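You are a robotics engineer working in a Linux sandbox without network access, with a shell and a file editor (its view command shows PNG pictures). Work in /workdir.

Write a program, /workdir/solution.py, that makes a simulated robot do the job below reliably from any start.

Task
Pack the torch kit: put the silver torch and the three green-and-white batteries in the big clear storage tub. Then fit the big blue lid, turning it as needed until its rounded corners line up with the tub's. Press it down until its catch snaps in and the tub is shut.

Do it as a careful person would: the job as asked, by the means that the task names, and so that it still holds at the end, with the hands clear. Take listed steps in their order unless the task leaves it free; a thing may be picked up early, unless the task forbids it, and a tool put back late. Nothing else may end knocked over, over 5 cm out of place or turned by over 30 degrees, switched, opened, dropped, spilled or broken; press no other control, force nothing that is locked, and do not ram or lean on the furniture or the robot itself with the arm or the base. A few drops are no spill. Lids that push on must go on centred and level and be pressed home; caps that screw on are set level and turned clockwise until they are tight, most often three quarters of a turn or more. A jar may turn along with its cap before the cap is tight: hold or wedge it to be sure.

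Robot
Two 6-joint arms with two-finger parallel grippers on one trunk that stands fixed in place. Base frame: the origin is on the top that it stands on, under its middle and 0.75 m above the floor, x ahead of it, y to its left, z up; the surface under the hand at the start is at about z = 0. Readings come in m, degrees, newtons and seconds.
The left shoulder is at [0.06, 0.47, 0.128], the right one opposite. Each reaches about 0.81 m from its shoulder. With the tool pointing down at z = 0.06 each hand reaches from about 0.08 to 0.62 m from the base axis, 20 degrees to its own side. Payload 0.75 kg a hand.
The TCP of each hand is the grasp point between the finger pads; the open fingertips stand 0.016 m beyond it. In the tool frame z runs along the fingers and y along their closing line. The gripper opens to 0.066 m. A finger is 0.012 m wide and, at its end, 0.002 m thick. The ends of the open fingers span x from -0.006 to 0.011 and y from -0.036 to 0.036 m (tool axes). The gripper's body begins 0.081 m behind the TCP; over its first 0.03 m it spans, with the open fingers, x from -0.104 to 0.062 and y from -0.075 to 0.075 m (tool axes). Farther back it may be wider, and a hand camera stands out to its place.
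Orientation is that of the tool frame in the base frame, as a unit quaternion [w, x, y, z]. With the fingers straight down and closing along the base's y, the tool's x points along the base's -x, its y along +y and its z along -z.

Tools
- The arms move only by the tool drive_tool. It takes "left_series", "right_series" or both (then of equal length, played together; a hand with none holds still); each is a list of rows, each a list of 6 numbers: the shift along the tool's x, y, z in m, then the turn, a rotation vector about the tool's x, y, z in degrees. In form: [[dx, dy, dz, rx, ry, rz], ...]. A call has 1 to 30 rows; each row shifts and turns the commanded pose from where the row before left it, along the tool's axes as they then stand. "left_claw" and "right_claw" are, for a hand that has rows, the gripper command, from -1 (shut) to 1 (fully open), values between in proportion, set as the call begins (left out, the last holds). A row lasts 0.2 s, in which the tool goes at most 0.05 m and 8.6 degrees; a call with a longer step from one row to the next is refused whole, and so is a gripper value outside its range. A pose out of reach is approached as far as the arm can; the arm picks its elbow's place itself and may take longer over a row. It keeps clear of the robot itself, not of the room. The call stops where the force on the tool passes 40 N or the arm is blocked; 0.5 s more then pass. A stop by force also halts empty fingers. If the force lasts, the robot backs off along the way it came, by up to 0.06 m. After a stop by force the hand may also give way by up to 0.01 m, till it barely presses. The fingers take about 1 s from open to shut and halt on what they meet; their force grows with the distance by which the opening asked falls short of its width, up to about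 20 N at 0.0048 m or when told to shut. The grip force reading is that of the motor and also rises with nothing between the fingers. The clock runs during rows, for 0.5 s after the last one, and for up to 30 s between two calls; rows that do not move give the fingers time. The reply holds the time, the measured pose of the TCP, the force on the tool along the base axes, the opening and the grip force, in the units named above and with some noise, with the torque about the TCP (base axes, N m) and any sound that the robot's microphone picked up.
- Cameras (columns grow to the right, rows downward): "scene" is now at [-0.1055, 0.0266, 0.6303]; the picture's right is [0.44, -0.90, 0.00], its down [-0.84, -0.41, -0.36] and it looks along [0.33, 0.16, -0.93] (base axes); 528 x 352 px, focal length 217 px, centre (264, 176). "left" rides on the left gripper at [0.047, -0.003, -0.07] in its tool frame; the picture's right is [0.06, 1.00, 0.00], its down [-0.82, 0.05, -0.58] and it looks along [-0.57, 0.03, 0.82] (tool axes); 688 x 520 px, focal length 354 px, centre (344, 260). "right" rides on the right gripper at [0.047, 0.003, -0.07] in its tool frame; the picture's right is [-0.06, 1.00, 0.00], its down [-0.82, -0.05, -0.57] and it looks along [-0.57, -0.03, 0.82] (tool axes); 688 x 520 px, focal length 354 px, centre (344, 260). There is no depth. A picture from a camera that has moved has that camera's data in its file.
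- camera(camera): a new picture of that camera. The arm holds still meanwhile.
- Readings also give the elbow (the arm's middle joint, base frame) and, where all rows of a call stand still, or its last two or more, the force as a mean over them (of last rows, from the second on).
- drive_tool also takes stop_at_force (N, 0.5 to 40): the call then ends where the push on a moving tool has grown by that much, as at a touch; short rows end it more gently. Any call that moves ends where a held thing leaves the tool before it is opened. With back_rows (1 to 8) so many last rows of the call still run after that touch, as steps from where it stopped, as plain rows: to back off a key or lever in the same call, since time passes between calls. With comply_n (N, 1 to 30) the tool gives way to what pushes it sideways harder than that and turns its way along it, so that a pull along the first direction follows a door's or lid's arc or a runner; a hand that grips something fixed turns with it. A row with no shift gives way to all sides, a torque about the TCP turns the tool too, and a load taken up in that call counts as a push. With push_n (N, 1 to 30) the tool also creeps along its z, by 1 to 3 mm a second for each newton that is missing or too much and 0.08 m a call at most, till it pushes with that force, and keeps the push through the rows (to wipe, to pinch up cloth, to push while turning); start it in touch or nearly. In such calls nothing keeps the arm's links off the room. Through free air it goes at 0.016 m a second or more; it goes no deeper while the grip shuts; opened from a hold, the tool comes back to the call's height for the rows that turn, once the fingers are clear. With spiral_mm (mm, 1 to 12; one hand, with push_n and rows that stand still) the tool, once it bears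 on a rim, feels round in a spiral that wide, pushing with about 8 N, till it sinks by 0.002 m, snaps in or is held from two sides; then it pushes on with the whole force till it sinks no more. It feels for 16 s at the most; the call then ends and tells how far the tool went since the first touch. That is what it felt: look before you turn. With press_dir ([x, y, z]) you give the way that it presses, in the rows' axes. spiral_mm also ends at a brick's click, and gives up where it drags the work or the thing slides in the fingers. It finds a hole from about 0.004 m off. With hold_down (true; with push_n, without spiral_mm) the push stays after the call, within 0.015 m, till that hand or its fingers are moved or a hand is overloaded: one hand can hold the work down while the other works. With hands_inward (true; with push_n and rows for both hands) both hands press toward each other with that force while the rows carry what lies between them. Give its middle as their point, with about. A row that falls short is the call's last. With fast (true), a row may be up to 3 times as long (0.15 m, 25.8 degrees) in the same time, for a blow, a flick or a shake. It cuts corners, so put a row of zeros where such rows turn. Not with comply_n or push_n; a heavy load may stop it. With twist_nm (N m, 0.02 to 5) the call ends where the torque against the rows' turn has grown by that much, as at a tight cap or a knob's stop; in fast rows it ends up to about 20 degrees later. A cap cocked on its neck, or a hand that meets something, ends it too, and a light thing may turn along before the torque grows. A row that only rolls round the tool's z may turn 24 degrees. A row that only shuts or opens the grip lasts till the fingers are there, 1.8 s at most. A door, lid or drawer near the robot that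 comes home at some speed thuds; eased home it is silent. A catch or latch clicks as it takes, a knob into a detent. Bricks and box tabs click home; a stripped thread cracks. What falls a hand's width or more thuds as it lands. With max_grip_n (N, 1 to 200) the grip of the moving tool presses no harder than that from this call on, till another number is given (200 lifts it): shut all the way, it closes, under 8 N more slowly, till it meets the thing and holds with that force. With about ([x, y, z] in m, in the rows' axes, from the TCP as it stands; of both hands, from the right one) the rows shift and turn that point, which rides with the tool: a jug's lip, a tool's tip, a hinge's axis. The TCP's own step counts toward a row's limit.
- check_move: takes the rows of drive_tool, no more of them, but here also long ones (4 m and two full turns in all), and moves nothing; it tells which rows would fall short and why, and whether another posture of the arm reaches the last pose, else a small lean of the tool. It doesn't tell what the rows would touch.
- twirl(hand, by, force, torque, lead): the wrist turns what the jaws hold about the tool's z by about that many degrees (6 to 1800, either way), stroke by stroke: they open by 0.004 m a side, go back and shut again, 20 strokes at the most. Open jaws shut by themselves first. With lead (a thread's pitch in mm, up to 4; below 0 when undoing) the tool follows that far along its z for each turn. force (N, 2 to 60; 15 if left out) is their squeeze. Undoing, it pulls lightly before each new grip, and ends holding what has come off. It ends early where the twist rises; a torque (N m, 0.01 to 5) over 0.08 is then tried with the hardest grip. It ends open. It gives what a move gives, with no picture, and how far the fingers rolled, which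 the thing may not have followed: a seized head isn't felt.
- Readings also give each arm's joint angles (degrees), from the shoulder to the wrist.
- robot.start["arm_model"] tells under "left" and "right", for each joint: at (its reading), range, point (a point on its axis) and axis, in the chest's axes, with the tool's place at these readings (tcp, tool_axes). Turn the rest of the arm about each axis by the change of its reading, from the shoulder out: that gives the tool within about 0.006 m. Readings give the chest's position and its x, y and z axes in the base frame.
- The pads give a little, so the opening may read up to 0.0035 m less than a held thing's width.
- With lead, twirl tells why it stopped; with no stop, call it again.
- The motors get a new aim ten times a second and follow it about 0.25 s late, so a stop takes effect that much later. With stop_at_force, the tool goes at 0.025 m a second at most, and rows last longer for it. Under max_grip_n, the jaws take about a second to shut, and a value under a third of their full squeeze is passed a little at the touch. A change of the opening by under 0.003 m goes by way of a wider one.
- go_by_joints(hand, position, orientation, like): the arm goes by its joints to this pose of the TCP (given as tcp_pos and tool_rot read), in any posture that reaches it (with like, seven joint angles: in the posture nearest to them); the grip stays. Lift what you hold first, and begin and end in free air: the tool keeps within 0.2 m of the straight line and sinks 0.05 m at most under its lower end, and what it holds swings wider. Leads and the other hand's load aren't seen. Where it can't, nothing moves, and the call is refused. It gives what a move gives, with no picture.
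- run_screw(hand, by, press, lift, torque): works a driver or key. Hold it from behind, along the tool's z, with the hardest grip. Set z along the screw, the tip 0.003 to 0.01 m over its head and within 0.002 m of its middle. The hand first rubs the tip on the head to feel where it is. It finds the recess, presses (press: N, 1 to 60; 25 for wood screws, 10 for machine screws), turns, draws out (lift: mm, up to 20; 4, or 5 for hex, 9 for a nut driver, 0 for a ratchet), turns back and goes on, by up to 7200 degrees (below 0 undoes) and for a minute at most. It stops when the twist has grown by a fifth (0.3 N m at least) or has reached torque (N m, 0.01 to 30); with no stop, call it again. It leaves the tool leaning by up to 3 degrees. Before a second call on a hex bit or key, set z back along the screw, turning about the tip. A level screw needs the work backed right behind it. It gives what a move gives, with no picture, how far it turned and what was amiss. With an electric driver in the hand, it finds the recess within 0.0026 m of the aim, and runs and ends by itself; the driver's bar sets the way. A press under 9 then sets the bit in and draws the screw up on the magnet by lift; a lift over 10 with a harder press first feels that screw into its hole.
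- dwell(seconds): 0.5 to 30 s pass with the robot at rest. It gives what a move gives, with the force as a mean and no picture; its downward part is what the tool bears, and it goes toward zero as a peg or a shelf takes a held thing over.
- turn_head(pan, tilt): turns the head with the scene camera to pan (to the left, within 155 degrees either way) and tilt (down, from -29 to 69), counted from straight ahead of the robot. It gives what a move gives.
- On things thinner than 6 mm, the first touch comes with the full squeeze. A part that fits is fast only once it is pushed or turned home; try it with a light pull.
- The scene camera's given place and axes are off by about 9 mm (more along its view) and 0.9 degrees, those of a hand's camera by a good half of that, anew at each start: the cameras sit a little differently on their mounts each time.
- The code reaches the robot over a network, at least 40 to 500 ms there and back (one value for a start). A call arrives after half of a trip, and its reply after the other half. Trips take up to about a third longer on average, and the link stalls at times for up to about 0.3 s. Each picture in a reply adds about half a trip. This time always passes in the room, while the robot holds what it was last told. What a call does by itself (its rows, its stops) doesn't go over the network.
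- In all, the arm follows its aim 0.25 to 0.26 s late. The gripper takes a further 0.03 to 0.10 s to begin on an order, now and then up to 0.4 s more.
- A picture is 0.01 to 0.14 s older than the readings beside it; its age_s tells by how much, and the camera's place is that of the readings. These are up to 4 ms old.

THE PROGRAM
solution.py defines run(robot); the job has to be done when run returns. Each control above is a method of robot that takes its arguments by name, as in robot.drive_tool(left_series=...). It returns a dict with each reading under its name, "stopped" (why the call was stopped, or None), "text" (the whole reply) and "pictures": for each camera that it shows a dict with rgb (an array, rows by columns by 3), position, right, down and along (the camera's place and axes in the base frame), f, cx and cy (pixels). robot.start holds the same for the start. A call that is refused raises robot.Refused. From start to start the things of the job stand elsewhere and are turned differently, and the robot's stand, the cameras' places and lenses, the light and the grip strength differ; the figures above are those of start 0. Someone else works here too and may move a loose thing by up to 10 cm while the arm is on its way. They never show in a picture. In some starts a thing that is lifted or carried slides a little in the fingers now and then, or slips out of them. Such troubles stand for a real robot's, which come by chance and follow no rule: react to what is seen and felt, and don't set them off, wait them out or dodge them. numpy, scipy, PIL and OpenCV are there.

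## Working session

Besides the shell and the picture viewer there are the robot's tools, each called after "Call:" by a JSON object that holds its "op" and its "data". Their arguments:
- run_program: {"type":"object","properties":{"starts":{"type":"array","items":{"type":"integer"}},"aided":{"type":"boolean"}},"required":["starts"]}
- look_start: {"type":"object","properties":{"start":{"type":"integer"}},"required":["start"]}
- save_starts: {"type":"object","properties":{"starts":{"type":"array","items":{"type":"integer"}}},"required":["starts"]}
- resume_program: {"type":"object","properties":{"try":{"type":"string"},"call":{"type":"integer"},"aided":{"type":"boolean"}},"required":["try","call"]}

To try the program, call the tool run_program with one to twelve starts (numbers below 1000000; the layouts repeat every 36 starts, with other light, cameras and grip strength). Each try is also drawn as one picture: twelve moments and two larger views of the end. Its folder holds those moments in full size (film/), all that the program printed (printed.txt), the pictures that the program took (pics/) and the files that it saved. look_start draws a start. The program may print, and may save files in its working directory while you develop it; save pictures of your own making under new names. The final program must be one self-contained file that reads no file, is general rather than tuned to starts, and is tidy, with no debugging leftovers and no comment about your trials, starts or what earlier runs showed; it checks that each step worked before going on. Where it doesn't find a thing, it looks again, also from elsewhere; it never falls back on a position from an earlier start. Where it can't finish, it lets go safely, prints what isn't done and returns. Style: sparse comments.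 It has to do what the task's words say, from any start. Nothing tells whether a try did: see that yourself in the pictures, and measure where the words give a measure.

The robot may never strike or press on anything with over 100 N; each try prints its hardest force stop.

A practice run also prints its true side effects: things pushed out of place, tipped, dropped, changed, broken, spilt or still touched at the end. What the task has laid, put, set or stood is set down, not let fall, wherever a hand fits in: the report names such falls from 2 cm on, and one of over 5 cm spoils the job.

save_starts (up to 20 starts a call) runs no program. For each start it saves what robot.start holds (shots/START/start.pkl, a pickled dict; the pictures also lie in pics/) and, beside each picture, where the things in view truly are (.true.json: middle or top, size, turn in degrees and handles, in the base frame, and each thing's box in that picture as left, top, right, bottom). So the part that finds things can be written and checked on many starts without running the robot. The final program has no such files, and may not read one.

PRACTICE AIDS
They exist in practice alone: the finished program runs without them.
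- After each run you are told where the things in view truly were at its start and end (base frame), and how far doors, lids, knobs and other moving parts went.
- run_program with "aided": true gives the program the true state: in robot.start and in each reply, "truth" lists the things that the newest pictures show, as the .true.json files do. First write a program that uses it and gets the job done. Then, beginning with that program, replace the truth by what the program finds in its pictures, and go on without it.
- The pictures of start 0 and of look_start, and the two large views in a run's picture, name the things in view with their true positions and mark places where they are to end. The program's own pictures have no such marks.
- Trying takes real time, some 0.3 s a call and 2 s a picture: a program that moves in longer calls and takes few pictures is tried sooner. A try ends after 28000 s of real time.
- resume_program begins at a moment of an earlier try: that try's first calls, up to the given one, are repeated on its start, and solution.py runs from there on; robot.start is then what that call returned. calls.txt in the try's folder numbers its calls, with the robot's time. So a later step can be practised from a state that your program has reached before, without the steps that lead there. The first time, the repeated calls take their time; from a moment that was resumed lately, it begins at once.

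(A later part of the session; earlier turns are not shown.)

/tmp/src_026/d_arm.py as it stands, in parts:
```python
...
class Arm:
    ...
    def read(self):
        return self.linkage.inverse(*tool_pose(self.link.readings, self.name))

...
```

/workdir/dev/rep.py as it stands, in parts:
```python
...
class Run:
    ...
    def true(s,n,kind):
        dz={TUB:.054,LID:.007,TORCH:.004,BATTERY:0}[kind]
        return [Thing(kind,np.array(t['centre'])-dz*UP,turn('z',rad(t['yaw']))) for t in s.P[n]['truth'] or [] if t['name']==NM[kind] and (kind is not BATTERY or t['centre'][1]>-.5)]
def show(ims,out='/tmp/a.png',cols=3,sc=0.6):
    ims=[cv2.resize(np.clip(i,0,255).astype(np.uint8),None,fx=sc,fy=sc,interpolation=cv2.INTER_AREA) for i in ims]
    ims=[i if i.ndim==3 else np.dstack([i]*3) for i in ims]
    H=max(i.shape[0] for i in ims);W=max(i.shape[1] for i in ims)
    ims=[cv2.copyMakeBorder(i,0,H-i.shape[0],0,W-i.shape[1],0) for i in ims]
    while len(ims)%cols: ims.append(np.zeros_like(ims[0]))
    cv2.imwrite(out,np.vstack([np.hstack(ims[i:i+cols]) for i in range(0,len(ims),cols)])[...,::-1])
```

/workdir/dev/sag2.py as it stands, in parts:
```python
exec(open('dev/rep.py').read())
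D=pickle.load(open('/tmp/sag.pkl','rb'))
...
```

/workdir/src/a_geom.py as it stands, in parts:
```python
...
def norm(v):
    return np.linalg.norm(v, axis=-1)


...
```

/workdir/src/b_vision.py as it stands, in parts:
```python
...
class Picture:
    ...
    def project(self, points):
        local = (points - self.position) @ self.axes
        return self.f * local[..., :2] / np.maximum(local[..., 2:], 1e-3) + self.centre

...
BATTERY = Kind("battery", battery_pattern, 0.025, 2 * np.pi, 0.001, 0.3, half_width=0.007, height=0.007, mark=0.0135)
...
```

Call:
{"op": "run_program", "data": {"starts": [0,1,4,5,11,13,33,35], "aided": true}}

```text
start 0: the program ran to its end; ended at 726 s after 326 calls; force stops 0; side effects: none; picture: runs/027_start0/film.png
truly, at the start (base frame, m): torch middle [0.141, 0.281, 0.022], turned 89.0 degrees; clear storage tub middle [0.247, 0.041, 0.054], turned -93.0 degrees; battery middle [0.058, 0.32, 0.007], turned -109.0 degrees; battery middle [0.225, 0.232, 0.007], turned 167.0 degrees; battery middle [0.156, 0.462, 0.007], turned 139.0 degrees; surface spray bottle trigger middle [0.294, 0.57, 0.18], turned to -0.0 degrees (shut 0.0, open 20.0); surface spray bottle middle [0.325, 0.57, 0.112], turned 0.0 degrees; blue tub lid middle [0.173, -0.27, 0.007], turned -90.0 degrees; eraser middle [0.223, 0.4, 0.006], turned -90.0 degrees; gift box lid middle [0.26, 0.77, 0.087], turned -84.0 degrees; gift box middle [0.26, 0.77, 0.039], turned -84.0 degrees
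truly, at the end (base frame, m): torch middle [0.091, 0.141, 0.022], turned 97.0 degrees; clear storage tub middle [0.25, 0.039, 0.054], turned -93.0 degrees; battery middle [0.305, 0.058, 0.011], turned -156.0 degrees; battery middle [0.17, 0.05, 0.011], turned 62.0 degrees; battery middle [0.147, 0.469, 0.007], turned 140.0 degrees; eraser middle [0.223, 0.4, 0.006], turned -90.0 degrees; battery middle [0.344, -0.588, 0.011], turned -90.0 degrees; pink battery box lid middle [0.37, -0.61, 0.028], turned to -0.0 degrees (shut 0.0, open 110.0); blue tub lid middle [0.173, -0.27, 0.007], turned -90.0 degrees; pink battery box middle [0.37, -0.61, 0.011], turned -90.0 degrees; battery middle [0.396, -0.598, 0.011], turned -89.0 degrees; battery middle [0.369, -0.635, 0.011], turned -93.0 degrees; surface spray bottle middle [0.325, 0.57, 0.112], turned 0.0 degrees
truly, parts that move: surface spray bottle trigger turns from 0 (shut) to 20 (open) degrees: -0 at the start, -0 to -0 on the way, -0 at the end; pink battery box lid turns from 0 (shut) to 110 (open) degrees: -0 at the start, -0 to -0 on the way, -0 at the end
Setback: the fingers missed the battery
Setback: drive_tool was refused: row 1 steps farther than a row can; nothing moved
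Setback: stopped in row 4 (left hand): the arm was blocked; the commanded pose is now the measured one
Setback: stopped in row 4 (left hand): the arm was blocked; the commanded pose is now the measured one
Setback: stopped in row 4 (left hand): the arm was blocked; the commanded pose is now the measured one
Setback: stopped in row 6 (left hand): the arm was blocked; the commanded pose is now the measured one
Setback: the torch is not under the hand
Setback: no torch where one was expected
too many setbacks

start 1: the program ran to its end; ended at 772 s after 335 calls; force stops 5, the hardest at 40 N; side effects: none; picture: runs/027_start1/film.png
truly, at the start (base frame, m): torch middle [0.231, 0.256, 0.022], turned -16.0 degrees; clear storage tub middle [0.191, 0.07, 0.054], turned -90.0 degrees; battery middle [0.047, 0.389, 0.007], turned 8.0 degrees; battery middle [0.309, 0.468, 0.007], turned -41.0 degrees; battery middle [0.184, 0.393, 0.007], turned 54.0 degrees; blue tub lid middle [0.191, -0.22, 0.007], turned -90.0 degrees; eraser middle [0.241, 0.45, 0.006], turned -90.0 degrees
truly, at the end (base frame, m): torch middle [0.199, 0.077, 0.026], turned -124.0 degrees; clear storage tub middle [0.192, 0.068, 0.054], turned -90.0 degrees; battery middle [0.047, 0.389, 0.007], turned 8.0 degrees; battery middle [0.145, 0.063, 0.011], turned -146.0 degrees; battery middle [0.238, 0.053, 0.011], turned 89.0 degrees; eraser middle [0.241, 0.45, 0.006], turned -90.0 degrees; battery middle [0.345, -0.538, 0.011], turned -90.0 degrees; pink battery box lid middle [0.37, -0.559, 0.028], turned to -0.0 degrees (shut 0.0, open 110.0); pink battery box middle [0.37, -0.559, 0.011], turned -90.0 degrees; battery middle [0.369, -0.585, 0.011],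 turned -93.0 degrees; battery middle [0.396, -0.548, 0.011], turned -89.0 degrees; blue tub lid middle [0.191, -0.22, 0.007], turned -90.0 degrees; surface spray bottle trigger middle [0.294, 0.62, 0.18], turned to -0.0 degrees (shut 0.0, open 20.0); surface spray bottle middle [0.325, 0.62, 0.112], turned 0.0 degrees
truly, parts that move: pink battery box lid turns from 0 (shut) to 110 (open) degrees: -0 at the start, -0 to -0 on the way, -0 at the end; surface spray bottle trigger turns from 0 (shut) to 20 (open) degrees: -0 at the start, -0 to -0 on the way, -0 at the end
Setback: the torch is not under the hand
Setback: stopped in row 22 (left hand): the force on the tool passed its limit at 40 N (the readings are from after the stop); the commanded pose is now the measured one
Setback: stopped in row 22 (left hand): the force on the tool passed its limit at 40 N (the readings are from after the stop); the commanded pose is now the measured one
Setback: stopped in row 30 (left hand): the force on the tool passed its limit at 40 N (the readings are from after the stop); the commanded pose is now the measured one
Setback: stopped in row 22 (left hand): the force on the tool passed its limit at 40 N (the readings are from after the stop); the commanded pose is now the measured one
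Setback: stopped in row 23 (left hand): the force on the tool passed its limit at 40 N (the readings are from after the stop); the commanded pose is now the measured one
Setback: no way to move the battery
Setback: no way to move the battery
too many setbacks

start 4: the program ran to its end; ended at 609 s after 263 calls; force stops 0; side effects: none; picture: runs/027_start4/film.png
truly, at the start (base frame, m): torch middle [0.174, 0.22, 0.022], turned -90.0 degrees; clear storage tub middle [0.184, 0.02, 0.054], turned -90.0 degrees; battery middle [0.074, 0.186, 0.007], turned -155.0 degrees; battery middle [0.253, 0.333, 0.007], turned -20.0 degrees; battery middle [-0.001, 0.387, 0.007], turned 116.0 degrees; surface spray bottle trigger middle [0.294, 0.57, 0.18], turned to -0.0 degrees (shut 0.0, open 20.0); surface spray bottle middle [0.325, 0.57, 0.112], turned 0.0 degrees; blue tub lid middle [0.184, -0.27, 0.007], turned -90.0 degrees; eraser middle [0.234, 0.4, 0.006], turned -90.0 degrees; gift box lid middle [0.26, 0.77, 0.087], turned -84.0 degrees; gift box middle [0.26, 0.77, 0.039], turned -84.0 degrees
truly, at the end (base frame, m): clear storage tub middle [0.188, 0.007, 0.054], turned -90.0 degrees; surface spray bottle trigger middle [0.294, 0.57, 0.18], turned to -0.0 degrees (shut 0.0, open 20.0); surface spray bottle middle [0.325, 0.57, 0.112], turned 0.0 degrees; eraser middle [0.234, 0.4, 0.006], turned -90.0 degrees; battery middle [0.345, -0.588, 0.011], turned -90.0 degrees; pink battery box lid middle [0.37, -0.609, 0.028], turned to -0.0 degrees (shut 0.0, open 110.0); pink battery box middle [0.37, -0.609, 0.011], turned -90.0 degrees; battery middle [0.369, -0.635, 0.011], turned -93.0 degrees; battery middle [0.396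, -0.598, 0.011], turned -89.0 degrees; gift box lid middle [0.26, 0.77, 0.087], turned -84.0 degrees; gift box middle [0.26, 0.77, 0.039], turned -84.0 degrees
truly, parts that move: surface spray bottle trigger turns from 0 (shut) to 20 (open) degrees: -0 at the start, -0 to -0 on the way, -0 at the end; pink battery box lid turns from 0 (shut) to 110 (open) degrees: -0 at the start, -0 to -0 on the way, -0 at the end
The tub is shut.

start 5: the program ran to its end; ended at 675 s after 269 calls; force stops 1, the hardest at 47 N; side effects: torch is still touched; picture: runs/027_start5/film.png
truly, at the start (base frame, m): torch middle [0.25, 0.284, 0.022], turned 63.0 degrees; clear storage tub middle [0.24, 0.062, 0.054], turned -90.0 degrees; battery middle [0.096, 0.374, 0.007], turned 59.0 degrees; battery middle [0.145, 0.337, 0.007], turned -82.0 degrees; battery middle [0.16, 0.449, 0.007], turned 52.0 degrees; surface spray bottle trigger middle [0.244, 0.57, 0.18], turned to -0.0 degrees (shut 0.0, open 20.0); surface spray bottle middle [0.275, 0.57, 0.112], turned 0.0 degrees; gift box lid middle [0.21, 0.77, 0.087], turned -84.0 degrees; pink battery box lid middle [0.32, -0.609, 0.028], turned to -0.0 degrees (shut 0.0, open 110.0); battery middle [0.295, -0.588, 0.011], turned -90.0 degrees; battery middle [0.319, -0.635, 0.011], turned -93.0 degrees; gift box middle [0.21, 0.77, 0.039], turned -84.0 degrees; pink battery box middle [0.32, -0.609, 0.011], turned -90.0 degrees; battery middle [0.346, -0.598, 0.011], turned -89.0 degrees; eraser middle [0.29, 0.442, 0.006], turned -90.0 degrees
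truly, at the end (base frame, m): torch middle [0.186, 0.341, 0.077], turned -16.0 degrees; clear storage tub middle [0.242, 0.067, 0.054], turned -91.0 degrees; battery middle [0.244, 0.24, 0.007], turned 45.0 degrees; battery middle [0.185, 0.061, 0.011], turned -25.0 degrees; battery middle [0.148, 0.448, 0.007], turned 40.0 degrees; eraser middle [0.29, 0.442, 0.006], turned -90.0 degrees; surface spray bottle middle [0.275, 0.57, 0.112], turned 0.0 degrees; battery middle [0.295, -0.588, 0.011], turned -90.0 degrees; pink battery box lid middle [0.32, -0.609, 0.028], turned to -0.0 degrees (shut 0.0, open 110.0); pink battery box middle [0.32, -0.609, 0.011], turned -90.0 degrees; battery middle [0.346, -0.598, 0.011], turned -89.0 degrees; battery middle [0.319, -0.635, 0.011], turned -93.0 degrees; blue tub lid middle [0.24, -0.228, 0.007], turned -90.0 degrees; gift box lid middle [0.21, 0.77, 0.087], turned -84.0 degrees; gift box middle [0.21, 0.77, 0.039], turned -84.0 degrees
truly, parts that move: surface spray bottle trigger turns from 0 (shut) to 20 (open) degrees: -0 at the start, -0 to -0 on the way, -0 at the end; pink battery box lid turns from 0 (shut) to 110 (open) degrees: -0 at the start, -0 to -0 on the way, -0 at the end
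Setback: the fingers missed the battery
Setback: no place for the battery
Setback: the torch is not under the hand
Setback: stopped in row 11 (left hand): the held thing left the tool; the commanded pose is now the measured one
Setback: no battery where one was expected
Setback: the fingers came down on something
Setback: stopped in row 3 (left hand): the force on the tool passed its limit at 47 N (the readings are from after the stop); the commanded pose is now the measured one
Setback: drive_tool was refused: row 1 steps farther than a row can; nothing moved
too many setbacks

start 11: the program ran to its end; ended at 787 s after 365 calls; force stops 0; side effects: none; picture: runs/027_start11/film.png
truly, at the start (base frame, m): torch middle [0.19, 0.288, 0.022], turned -15.0 degrees; clear storage tub middle [0.223, 0.107, 0.054], turned 180.0 degrees; battery middle [0.14, 0.388, 0.007], turned 37.0 degrees; battery middle [0.341, 0.261, 0.007], turned -6.0 degrees; battery middle [0.264, 0.434, 0.007], turned -53.0 degrees; blue tub lid middle [0.29, -0.232, 0.007], turned -90.0 degrees; eraser middle [0.34, 0.438, 0.006], turned -90.0 degrees
truly, at the end (base frame, m): clear storage tub middle [0.22, 0.099, 0.054], turned 180.0 degrees; battery middle [0.158, 0.134, 0.011], turned -146.0 degrees; surface spray bottle trigger middle [0.294, 0.57, 0.18], turned to -0.0 degrees (shut 0.0, open 20.0); surface spray bottle middle [0.325, 0.57, 0.112], turned 0.0 degrees; eraser middle [0.34, 0.438, 0.006], turned -90.0 degrees; battery middle [0.344, -0.588, 0.011], turned -90.0 degrees; pink battery box lid middle [0.37, -0.61, 0.028], turned to -0.0 degrees (shut 0.0, open 110.0); pink battery box middle [0.37, -0.61, 0.011], turned -90.0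 degrees; battery middle [0.396, -0.598, 0.011], turned -89.0 degrees; battery middle [0.369, -0.635, 0.011], turned -93.0 degrees; gift box lid middle [0.26, 0.77, 0.087], turned -84.0 degrees; gift box middle [0.26, 0.77, 0.039], turned -84.0 degrees; blue tub lid middle [0.22, 0.099, 0.106], turned 0.0 degrees
truly, parts that move: surface spray bottle trigger turns from 0 (shut) to 20 (open) degrees: -0 at the start, -0 to -0 on the way, -0 at the end; pink battery box lid turns from 0 (shut) to 110 (open) degrees: -0 at the start, -0 to -0 on the way, -0 at the end
Setback: the fingers missed the battery
Setback: stopped in row 15 (left hand): the arm was blocked; the commanded pose is now the measured one
The tub is shut.

start 13: the program ran to its end; ended at 579 s after 261 calls; force stops 3, the hardest at 40 N; side effects: none; picture: runs/027_start13/film.png
truly, at the start (base frame, m): torch middle [0.173, 0.197, 0.022], turned 13.0 degrees; clear storage tub middle [0.185, 0.02, 0.054], turned -90.0 degrees; battery middle [0.041, 0.272, 0.007], turned 18.0 degrees; battery middle [0.153, 0.427, 0.007], turned 67.0 degrees; battery middle [0.282, 0.308, 0.007], turned -100.0 degrees; surface spray bottle trigger middle [0.294, 0.57, 0.18], turned to -0.0 degrees (shut 0.0, open 20.0); surface spray bottle middle [0.325, 0.57, 0.112], turned 0.0 degrees; blue tub lid middle [0.185, -0.27, 0.007], turned -90.0 degrees; eraser middle [0.235, 0.4, 0.006], turned -90.0 degrees; gift box lid middle [0.26, 0.77, 0.087], turned -84.0 degrees; gift box middle [0.26, 0.77, 0.039], turned -84.0 degrees
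truly, at the end (base frame, m): torch middle [0.209, 0.411, 0.03], turned -49.0 degrees; clear storage tub middle [0.18, 0.025, 0.054], turned -90.0 degrees; battery middle [0.252, 0.014, 0.011], turned 49.0 degrees; battery middle [0.147, 0.419, 0.007], turned 69.0 degrees; battery middle [0.126, -0.001, 0.011], turned -150.0 degrees; surface spray bottle middle [0.325, 0.57, 0.112], turned 0.0 degrees; battery middle [0.344, -0.588, 0.011], turned -90.0 degrees; blue tub lid middle [0.185, -0.27, 0.007], turned -90.0 degrees; pink battery box lid middle [0.37, -0.61, 0.028], turned to -0.0 degrees (shut 0.0, open 110.0); pink battery box middle [0.37, -0.61, 0.011], turned -90.0 degrees; battery middle [0.369, -0.635, 0.011], turned -93.0 degrees; battery middle [0.396, -0.598, 0.011], turned -89.0 degrees; gift box lid middle [0.26, 0.77, 0.087], turned -84.0 degrees; gift box middle [0.26, 0.77, 0.039], turned -84.0 degrees
truly, parts that move: surface spray bottle trigger turns from 0 (shut) to 20 (open) degrees: -0 at the start, -0 to -0 on the way, -0 at the end; pink battery box lid turns from 0 (shut) to 110 (open) degrees: -0 at the start, -0 to -0 on the way, -0 at the end
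Setback: stopped in row 5 (left hand): the force on the tool passed its limit at 40 N (the readings are from after the stop); the commanded pose is now the measured one
Setback: stopped in row 6 (left hand): the force on the tool passed its limit at 40 N (the readings are from after the stop); the commanded pose is now the measured one
Setback: stopped in row 21 (left hand): the arm was blocked; the commanded pose is now the measured one
Setback: stopped in row 3 (left hand): the force on the tool passed its limit at 40 N (the readings are from after the stop); the commanded pose is now the measured one
Setback: stopped in row 5 (left hand): the held thing left the tool; the commanded pose is now the measured one
Setback: no battery where one was expected
Setback: the torch is not under the hand
Setback: the torch is not under the hand
too many setbacks

start 33: the program crashed; ended at 1014 s after 371 calls; force stops 0; side effects: none; picture: runs/027_start33/film.png
truly, at the start (base frame, m): torch middle [0.205, 0.044, 0.022], turned 16.0 degrees; clear storage tub middle [0.29, -0.139, 0.054], turned -90.0 degrees; battery middle [0.123, 0.229, 0.007], turned -84.0 degrees; battery middle [0.343, 0.156, 0.007], turned 160.0 degrees; battery middle [0.158, 0.158, 0.007], turned 138.0 degrees; eraser middle [0.34, 0.241, 0.006], turned -90.0 degrees; blue tub lid middle [0.29, -0.429, 0.007], turned -90.0 degrees
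truly, at the end (base frame, m): clear storage tub middle [0.29, -0.138, 0.054], turned -89.0 degrees; blue tub lid middle [0.29, -0.137, 0.107], turned -89.0 degrees; eraser middle [0.34, 0.241, 0.006], turned -90.0 degrees; surface spray bottle middle [0.325, 0.52, 0.112], turned 0.0 degrees
truly, parts that move: pink battery box lid turns from 0 (shut) to 110 (open) degrees: -0 at the start, -0 to -0 on the way, -0 at the end; surface spray bottle trigger turns from 0 (shut) to 20 (open) degrees: -0 at the start, -0 to -0 on the way, -0 at the end; catch slides from 0 (shut) to 2 (open) mm: -0 at the start, -0 to -0 on the way, -0 at the end
Setback: the lid is not under the hand
Setback: the lid is not seen in the hand
Setback: the lid is not under the hand
Traceback (most recent call last):
  File "solution.py", line 1845, in run
    try: RESUME(robot) if 'RESUME' in globals() else _run(robot)
                                                     ~~~~^^^^^^^
  File "solution.py", line 1730, in run
    job.insist(job.shut, lambda: job.closed, 8)
    ~~~~~~~~~~^^^^^^^^^^^^^^^^^^^^^^^^^^^^^^^^^
  File "solution.py", line 1476, in insist
    step()
    ~~~~^^
  File "solution.py", line 1770, in g
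    r=f(self,*a,**k)
  File "solution.py", line 1720, in shut
    self.fit_lid()
    ~~~~~~~~~~~~^^
  File "solution.py", line 1689, in fit_lid
    self.room.lid = sight(self.room.lid, [observer.look()], upright=False)
                    ~~~~~^^^^^^^^^^^^^^^^^^^^^^^^^^^^^^^^^^^^^^^^^^^^^^^^^
  File "solution.py", line 525, in sight
    kind, starts = guess.kind, [guess]
                   ^^^^^^^^^^
AttributeError: 'NoneType' object has no attribute 'kind'

start 35: the program ran to its end; ended at 515 s after 204 calls; force stops 0; side effects: none; picture: runs/027_start35/film.png
truly, at the start (base frame, m): torch middle [0.279, 0.219, 0.022], turned 23.0 degrees; clear storage tub middle [0.203, 0.02, 0.054], turned -90.0 degrees; battery middle [0.125, 0.225, 0.007], turned 78.0 degrees; battery middle [0.154, 0.421, 0.007], turned 37.0 degrees; battery middle [0.081, 0.384, 0.007], turned -94.0 degrees; surface spray bottle trigger middle [0.244, 0.57, 0.18], turned to -0.0 degrees (shut 0.0, open 20.0); surface spray bottle middle [0.275, 0.57, 0.112], turned 0.0 degrees; gift box lid middle [0.21, 0.77, 0.087], turned -84.0 degrees; blue tub lid middle [0.203, -0.27, 0.007], turned -90.0 degrees; gift box middle [0.21, 0.77, 0.039], turned -84.0 degrees; eraser middle [0.253, 0.4, 0.006], turned -90.0 degrees
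truly, at the end (base frame, m): torch middle [0.279, 0.219, 0.022], turned 23.0 degrees; clear storage tub middle [0.201, 0.022, 0.054], turned -90.0 degrees; battery middle [0.27, 0.017, 0.011], turned -134.0 degrees; battery middle [0.136, 0.43, 0.007], turned 16.0 degrees; battery middle [0.074, 0.391, 0.007], turned -88.0 degrees; eraser middle [0.253, 0.4, 0.006], turned -90.0 degrees; battery middle [0.295, -0.588, 0.011], turned -90.0 degrees; surface spray bottle trigger middle [0.244, 0.57, 0.18], turned to -0.0 degrees (shut 0.0, open 20.0); pink battery box lid middle [0.32, -0.609, 0.028], turned to -0.0 degrees (shut 0.0, open 110.0); pink battery box middle [0.32, -0.609, 0.011], turned -90.0 degrees; battery middle [0.346, -0.598, 0.011], turned -89.0 degrees; surface spray bottle middle [0.275, 0.57, 0.112], turned 0.0 degrees; blue tub lid middle [0.203, -0.27, 0.007], turned -90.0 degrees; battery middle [0.319, -0.635, 0.011], turned -93.0 degrees
truly, parts that move: surface spray bottle trigger turns from 0 (shut) to 20 (open) degrees: -0 at the start, -0 to -0 on the way, -0 at the end; pink battery box lid turns from 0 (shut) to 110 (open) degrees: -0 at the start, -0 to -0 on the way, -0 at the end
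Setback: the fingers missed the battery
Setback: the battery is not under the hand
Setback: the fingers missed the battery
Setback: no way to move the battery
Setback: the fingers missed the battery
Setback: the battery is not under the hand
Setback: no way to move the battery
Setback: no way to move the battery
too many setbacks
```

```bash
cd /workdir && cat > dev/lg.sh <<'E'
#!/bin/bash
# dev/lg.sh RUN [from-call] [to-call]
sed -e 's/; the commanded pose is now the measured one//; s/(the readings are from after the stop)//; s/battery/bat/g; s/ elbow / e/g; s/ lean / l/g; s/ roll / r/g; s/left/L/g; s/right/R/g; s/\.\([] ]\)/\1/g; s/  */ /g; s/\[ /[/g' runs/$1*/log.txt | awk -F'#' -v a=${2:-0} -v b=${3:-9999} '{n=$2+0} n>=a&&n<=b' | grep -v 'STOP\|recover$\|find \|\] kit' | cut -c1-${W:-150}
E
chmod +x dev/lg.sh; dev/lg.sh 027_start0 57; echo; dev/lg.sh 027_start35 57
```

```text
[189 #59] see l bat at [229 233 7] err [3.8 1.1 0 ] yaw -0.1 sc 0.78 dz 0.0
[209 #71] took w 0.0133 from-plan [-0.1 -1.1 2.1] bat at [225 245 57] err [4.4 1.5 2.1] yaw 0.2 sc 0.74
[236 #84] laid pos-plan [-1.8 -0.2 4.1] l17 F [-0.5, -1.6, 2.8]
[248 #88] see l bat at [59 325 7] err [1 5 0] yaw 3.0 sc 0.70 dz 0.0
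[253 #90] grip L e127 c0.3 l15 r6 w 0.014 0.032 place L e59 c0.7 l14 r0 [302.7 57.8 22.3]
[259 #93] see l bat at [60 322 7] err [1.9 2 0 ] yaw 1.2 sc 0.71 dz -0.0
[278 #104] took w 0.0130 from-plan [-0.2 -0.4 0.4] bat at [62 308 57] err [2.7 2.4 0.2] yaw 0.6 sc 0.70
[300 #115] laid pos-plan [-0.8 0.2 1.2] l13 F [1.5, -6.8, 0.4]
[314 #119] see l bat at [157 467 7] err [1 5 0] yaw -0.6 sc 0.63 dz 0.0
[318 #122] grip L e115 c8.9 l44 r16 w 0.014 0.03 place L e76 c2.7 l22 r5 [206.6 13.7 41.7]
[327 #125] see l bat at [151 470 7] err [-5 7.6 0 ] yaw -0.7 sc 0.67 dz 0.4
[346 #136] Setback: the fingers missed the bat
[361 #142] see l bat at [147 474 7] err [-0 4.6 0 ] yaw -1.0 sc 0.44 dz 0.0
[367 #145] see l torch at [142 284 18] err [1 3 0] yaw 0.5 sc 0.80 dz 0.0
[372 #147] sweep ('L e122 c1.0 l28 r28', 'L e139 c24.2 l8 r0', array([207., 420., 50]), array([10., 54., 0]))
[379 #150] agreement 0.38
[396 #160] took w 0.0291 from-plan [-1.2 -0 0.1] torch at [167 292 68] err [3 2.3 -0.8] yaw 1.5 sc 0.80
[402 #162] drive trouble drive_tool was refused: row 1 steps farther than a row can; nothing moved aim [-19.1 -32.6 139.7 -1.7 64.5 -13.2] read [-21 -
[402 #162] Setback: drive_tool was refused: row 1 steps farther than a row can; nothing moved
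[422 #171] laid pos-plan [-2.1 -2.6 0.8] l29 F [0.9, 1.8, 5.7]
[430 #176] see l bat at [148 473 7] err [1 3.6 0 ] yaw -0.9 sc 0.63 dz 0.0
[436 #179] see l torch at [136 273 18] err [1.1 3.5 0 ] yaw 0.7 sc 0.79 dz 0.0
[441 #181] sweep ('L e122 c0.9 l28 r28', 'L e139 c23.6 l8 r0', array([208., 419., 50]), array([10., 54., 0]))
[445 #184] agreement 0.40
[463 #195] took w 0.0290 from-plan [1.2 -0.6 0.2] torch at [162 282 68] err [2.8 2.6 -0.2] yaw 0.9 sc 0.79
[471 #197] drive trouble stopped in row 4 (L hand): the arm was blocked aim [-19.4 -32.2 139.6 -1.6 64.3 -13.5] read [-20.2 -30.7 138.8 -5.2 63.6 -22.
[471 #197] Setback: stopped in row 4 (L hand): the arm was blocked
[490 #206] laid pos-plan [-1.4 -1 0.7] l29 F [1.1, 1.2, 2.5]
[499 #211] see l bat at [148 473 7] err [1 3.6 0 ] yaw -1.5 sc 0.66 dz 0.0
[505 #214] see l torch at [132 264 18] err [2.2 -0.2 0 ] yaw 1.0 sc 0.79 dz 0.0
[511 #216] sweep ('L e122 c1.0 l28 r28', 'L e139 c23.7 l8 r0', array([208., 419., 50]), array([11., 54., 0]))
[515 #219] agreement 0.38
[535 #231] took w 0.0288 from-plan [-0.4 0.6 -0.1] torch at [157 272 68] err [3.3 0.4 -0.2] yaw 1.0 sc 0.79
[543 #233] drive trouble stopped in row 4 (L hand): the arm was blocked aim [-19.6 -32.3 139.6 -1.7 64.3 -13.1] read [-20.5 -30.8 139 -5.2 63.3 -21.9]
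[543 #233] Setback: stopped in row 4 (L hand): the arm was blocked
[562 #242] laid pos-plan [-2 -1.6 1.3] l28 F [-2.3, 0.3, -0.4]
[571 #247] see l bat at [148 473 7] err [1 3.6 0 ] yaw -1.3 sc 0.51 dz 0.0
[577 #250] see l torch at [127 254 18] err [0.8 2.2 0 ] yaw 0.6 sc 0.78 dz 0.0
[581 #252] sweep ('L e122 c0.9 l28 r28', 'L e139 c23.7 l8 r0', array([208., 419., 50]), array([11., 54., 0]))
[586 #255] agreement 0.44
[606 #267] took w 0.0289 from-plan [1.1 -0.7 0.3] torch at [153 262 69] err [2.8 2 0.5] yaw 0.4 sc 0.78
[614 #269] drive trouble stopped in row 4 (L hand): the arm was blocked aim [-19.5 -32.3 139.6 -1.6 64.3 -13.2] read [-21.1 -30.4 138.7 -4.9 63.3 -23.
[614 #269] Setback: stopped in row 4 (L hand): the arm was blocked
[632 #278] laid pos-plan [-2.4 -0.8 1.1] l29 F [-2.0, 2.1, 2.1]
[641 #283] see l bat at [148 473 7] err [1 3.6 0 ] yaw -0.9 sc 0.64 dz 0.0
[647 #286] see l torch at [122 243 18] err [0.4 -0.2 0 ] yaw 1.3 sc 0.78 dz 0.0
[652 #288] sweep ('L e122 c1.0 l28 r28', 'L e139 c23.6 l8 r0', array([208., 419., 50]), array([10., 54., 0]))
[656 #291] agreement 0.52
[675 #302] took w 0.0287 from-plan [0 0.5 0.4] torch at [147 254 66] err [3.6 0.2 -0.5] yaw 1.7 sc 0.78
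[683 #304] drive trouble stopped in row 6 (L hand): the arm was blocked aim [-19.4 -32.2 139.6 -1.6 64.3 -13.5] read [-20.4 -31 138.9 -5.1 63.5 -23 ] 
[683 #304] Setback: stopped in row 6 (L hand): the arm was blocked
[701 #312] laid pos-plan [-1.4 -2.4 1 ] l29 F [-3.5, 4.3, 7.5]
[710 #317] see l torch at [120 239 18] err [1 5.2 0 ] yaw 0.0 sc 0.78 dz 0.0
[710 #317] grip L e126 c0.1 l7 r0 w 0.0294 0.054 place L e59 c0.7 l8 r4 [238.8 59.4 21.9]
[717 #320] agreement -0.42
[717 #320] Setback: the torch is not under the hand
[725 #326] see l False dz 0.0
[725 #326] Setback: no torch where one was expected
[725 #326] too many setbacks
[725 #326] end

[199 #59] see l bat at [129 226 7] err [4 0.6 0 ] yaw -1.0 sc 0.78 dz -0.0
[219 #70] took w 0.0129 from-plan [-0.1 0.6 0.9] bat at [132 233 59] err [4.5 1.7 0.5] yaw -0.6 sc 0.76
[251 #83] laid pos-plan [2.3 -2.3 3.4] l15 F [2.8, -5.6, 2.5]
[265 #87] see l bat at [158 423 7] err [4 2 0] yaw -1.1 sc 0.67 dz 0.0
[269 #89] grip L e118 c7.5 l35 r8 w 0.014 0.034 place L e65 c2.5 l17 r8 [155.7 -1.6 39 ]
[281 #93] see l bat at [152 421 7] err [-1.5 0.1 0 ] yaw 1.5 sc 0.50 dz 0.5
[301 #103] Setback: the fingers missed the bat
[312 #108] see l bat at [155 419 7] err [19.5 -10.9 0 ] yaw -75.3 sc 0.40 dz 0.0
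[317 #114] grip L e117 c3.8 l35 r8 w 0.014 0.03 place L e84 c1.8 l18 r10 [146.3 -0.2 38.6]
[328 #117] see l bat at [135 434 7] err [-0.5 4.1 0 ] yaw 3.5 sc 0.46 dz 0.0
[328 #117] Setback: the bat is not under the hand
[345 #124] see l bat at [81 385 7] err [0 1 0] yaw 2.8 sc 0.66 dz 0.0
[350 #128] grip L e116 c5.7 l47 r24 w 0.014 0.03 place L e85 c2.7 l24 r8 [237.3 0.1 42.7]
[361 #132] see l bat at [82 391 7] err [1.2 6.8 0 ] yaw -0.8 sc 0.70 dz 0.3
[379 #143] Setback: the fingers missed the bat
[395 #150] see l bat at [138 431 7] err [2.5 1.1 0 ] yaw 0.5 sc 0.36 dz 0.0
[401 #153] see l torch at [286 216 18] err [7 -3 0] yaw -0.9 sc 0.68 dz 0.0
[401 #153] sweep None
[401 #153] Setback: no way to move the bat
[410 #157] see l bat at [83 385 7] err [2.2 0.8 0 ] yaw 0.1 sc 0.70 dz 0.0
[415 #163] grip L e115 c5.0 l47 r24 w 0.014 0.03 place L e95 c3.3 l23 r7 [146.2 51.2 42.9]
[423 #166] see l bat at [82 387 7] err [1.3 2.7 0 ] yaw 0.1 sc 0.69 dz 0.1
[441 #176] Setback: the fingers missed the bat
[455 #181] see l bat at [75 393 7] err [1.3 1.7 0 ] yaw -0.5 sc 0.57 dz 0.0
[460 #183] grip L e110 c9.5 l59 r24 w 0.014 0.03 place L e67 c4.7 l37 r8 [236.8 -16.7 42.5]
[470 #187] see l bat at [71 405 7] err [-3.2 13.5 -0 ] yaw 0.3 sc 0.59 dz 0.6
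[470 #187] Setback: the bat is not under the hand
[488 #194] see l bat at [139 431 7] err [3.5 1.1 0 ] yaw 1.2 sc 0.37 dz 0.0
[494 #197] see l torch at [286 216 18] err [7 -3 0] yaw -0.2 sc 0.72 dz 0.0
[494 #197] sweep None
[494 #197] Setback: no way to move the bat
[505 #201] see l bat at [138 431 7] err [2.5 1.1 0 ] yaw 1.2 sc 0.37 dz 0.0
[514 #204] see l torch at [286 216 18] err [7 -3 0] yaw -0.4 sc 0.71 dz 0.0
[514 #204] sweep None
[514 #204] Setback: no way to move the bat
[514 #204] too many setbacks
[514 #204] end
```

```bash
cd /workdir && cat > dev/crop.py <<'E'
exec(open('dev/rep.py').read())
ims=[]
for a in sys.argv[1:]:
    run,ns=a.split(':'); R=Run(run)
    for n in map(int,ns.split(',')):
        pic=R.pic(n); im=np.array(R.P[n]['data']['rgb']).astype(np.float32); im=(255*(im/255)**0.6).astype(np.uint8)
        T=sorted(R.true(n,BATTERY),key=lambda t:norm(t.p[:2]-[.06,.47])); t=T[0] if norm(pic.project(T[0].p)-pic.centre)<norm(pic.project(T[min(1,len(T)-1)].p)-pic.centre)+40 else T[1]
        c=pic.project(t.p); x0,y0=int(np.clip(c[0]-110,0,im.shape[1]-220)),int(np.clip(c[1]-90,0,im.shape[0]-180))
        im=cv2.resize(im[y0:y0+180,x0:x0+220],None,fx=2,fy=2,interpolation=cv2.INTER_CUBIC)
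        for u in(-.025,0,.025):
            q=(pic.project(t.p+u*t.r[:,0])-[x0,y0])*2; cv2.circle(im,tuple(int(v) for v in q),2,(255,0,0),-1)
        ray=t.p-pic.position; cv2.putText(im,'%s #%d el%d d%d'%(run[4:],n,np.degrees(np.arcsin(-ray[2]/norm(ray))),norm(ray)*1e3),(4,16),0,.5,(255,255,0)); ims.append(im)
show(ims,cols=3,sc=1)
E
python dev/crop.py 027_start0:119,125,142 027_start35:93,132,187
```

```text
(no output)
```

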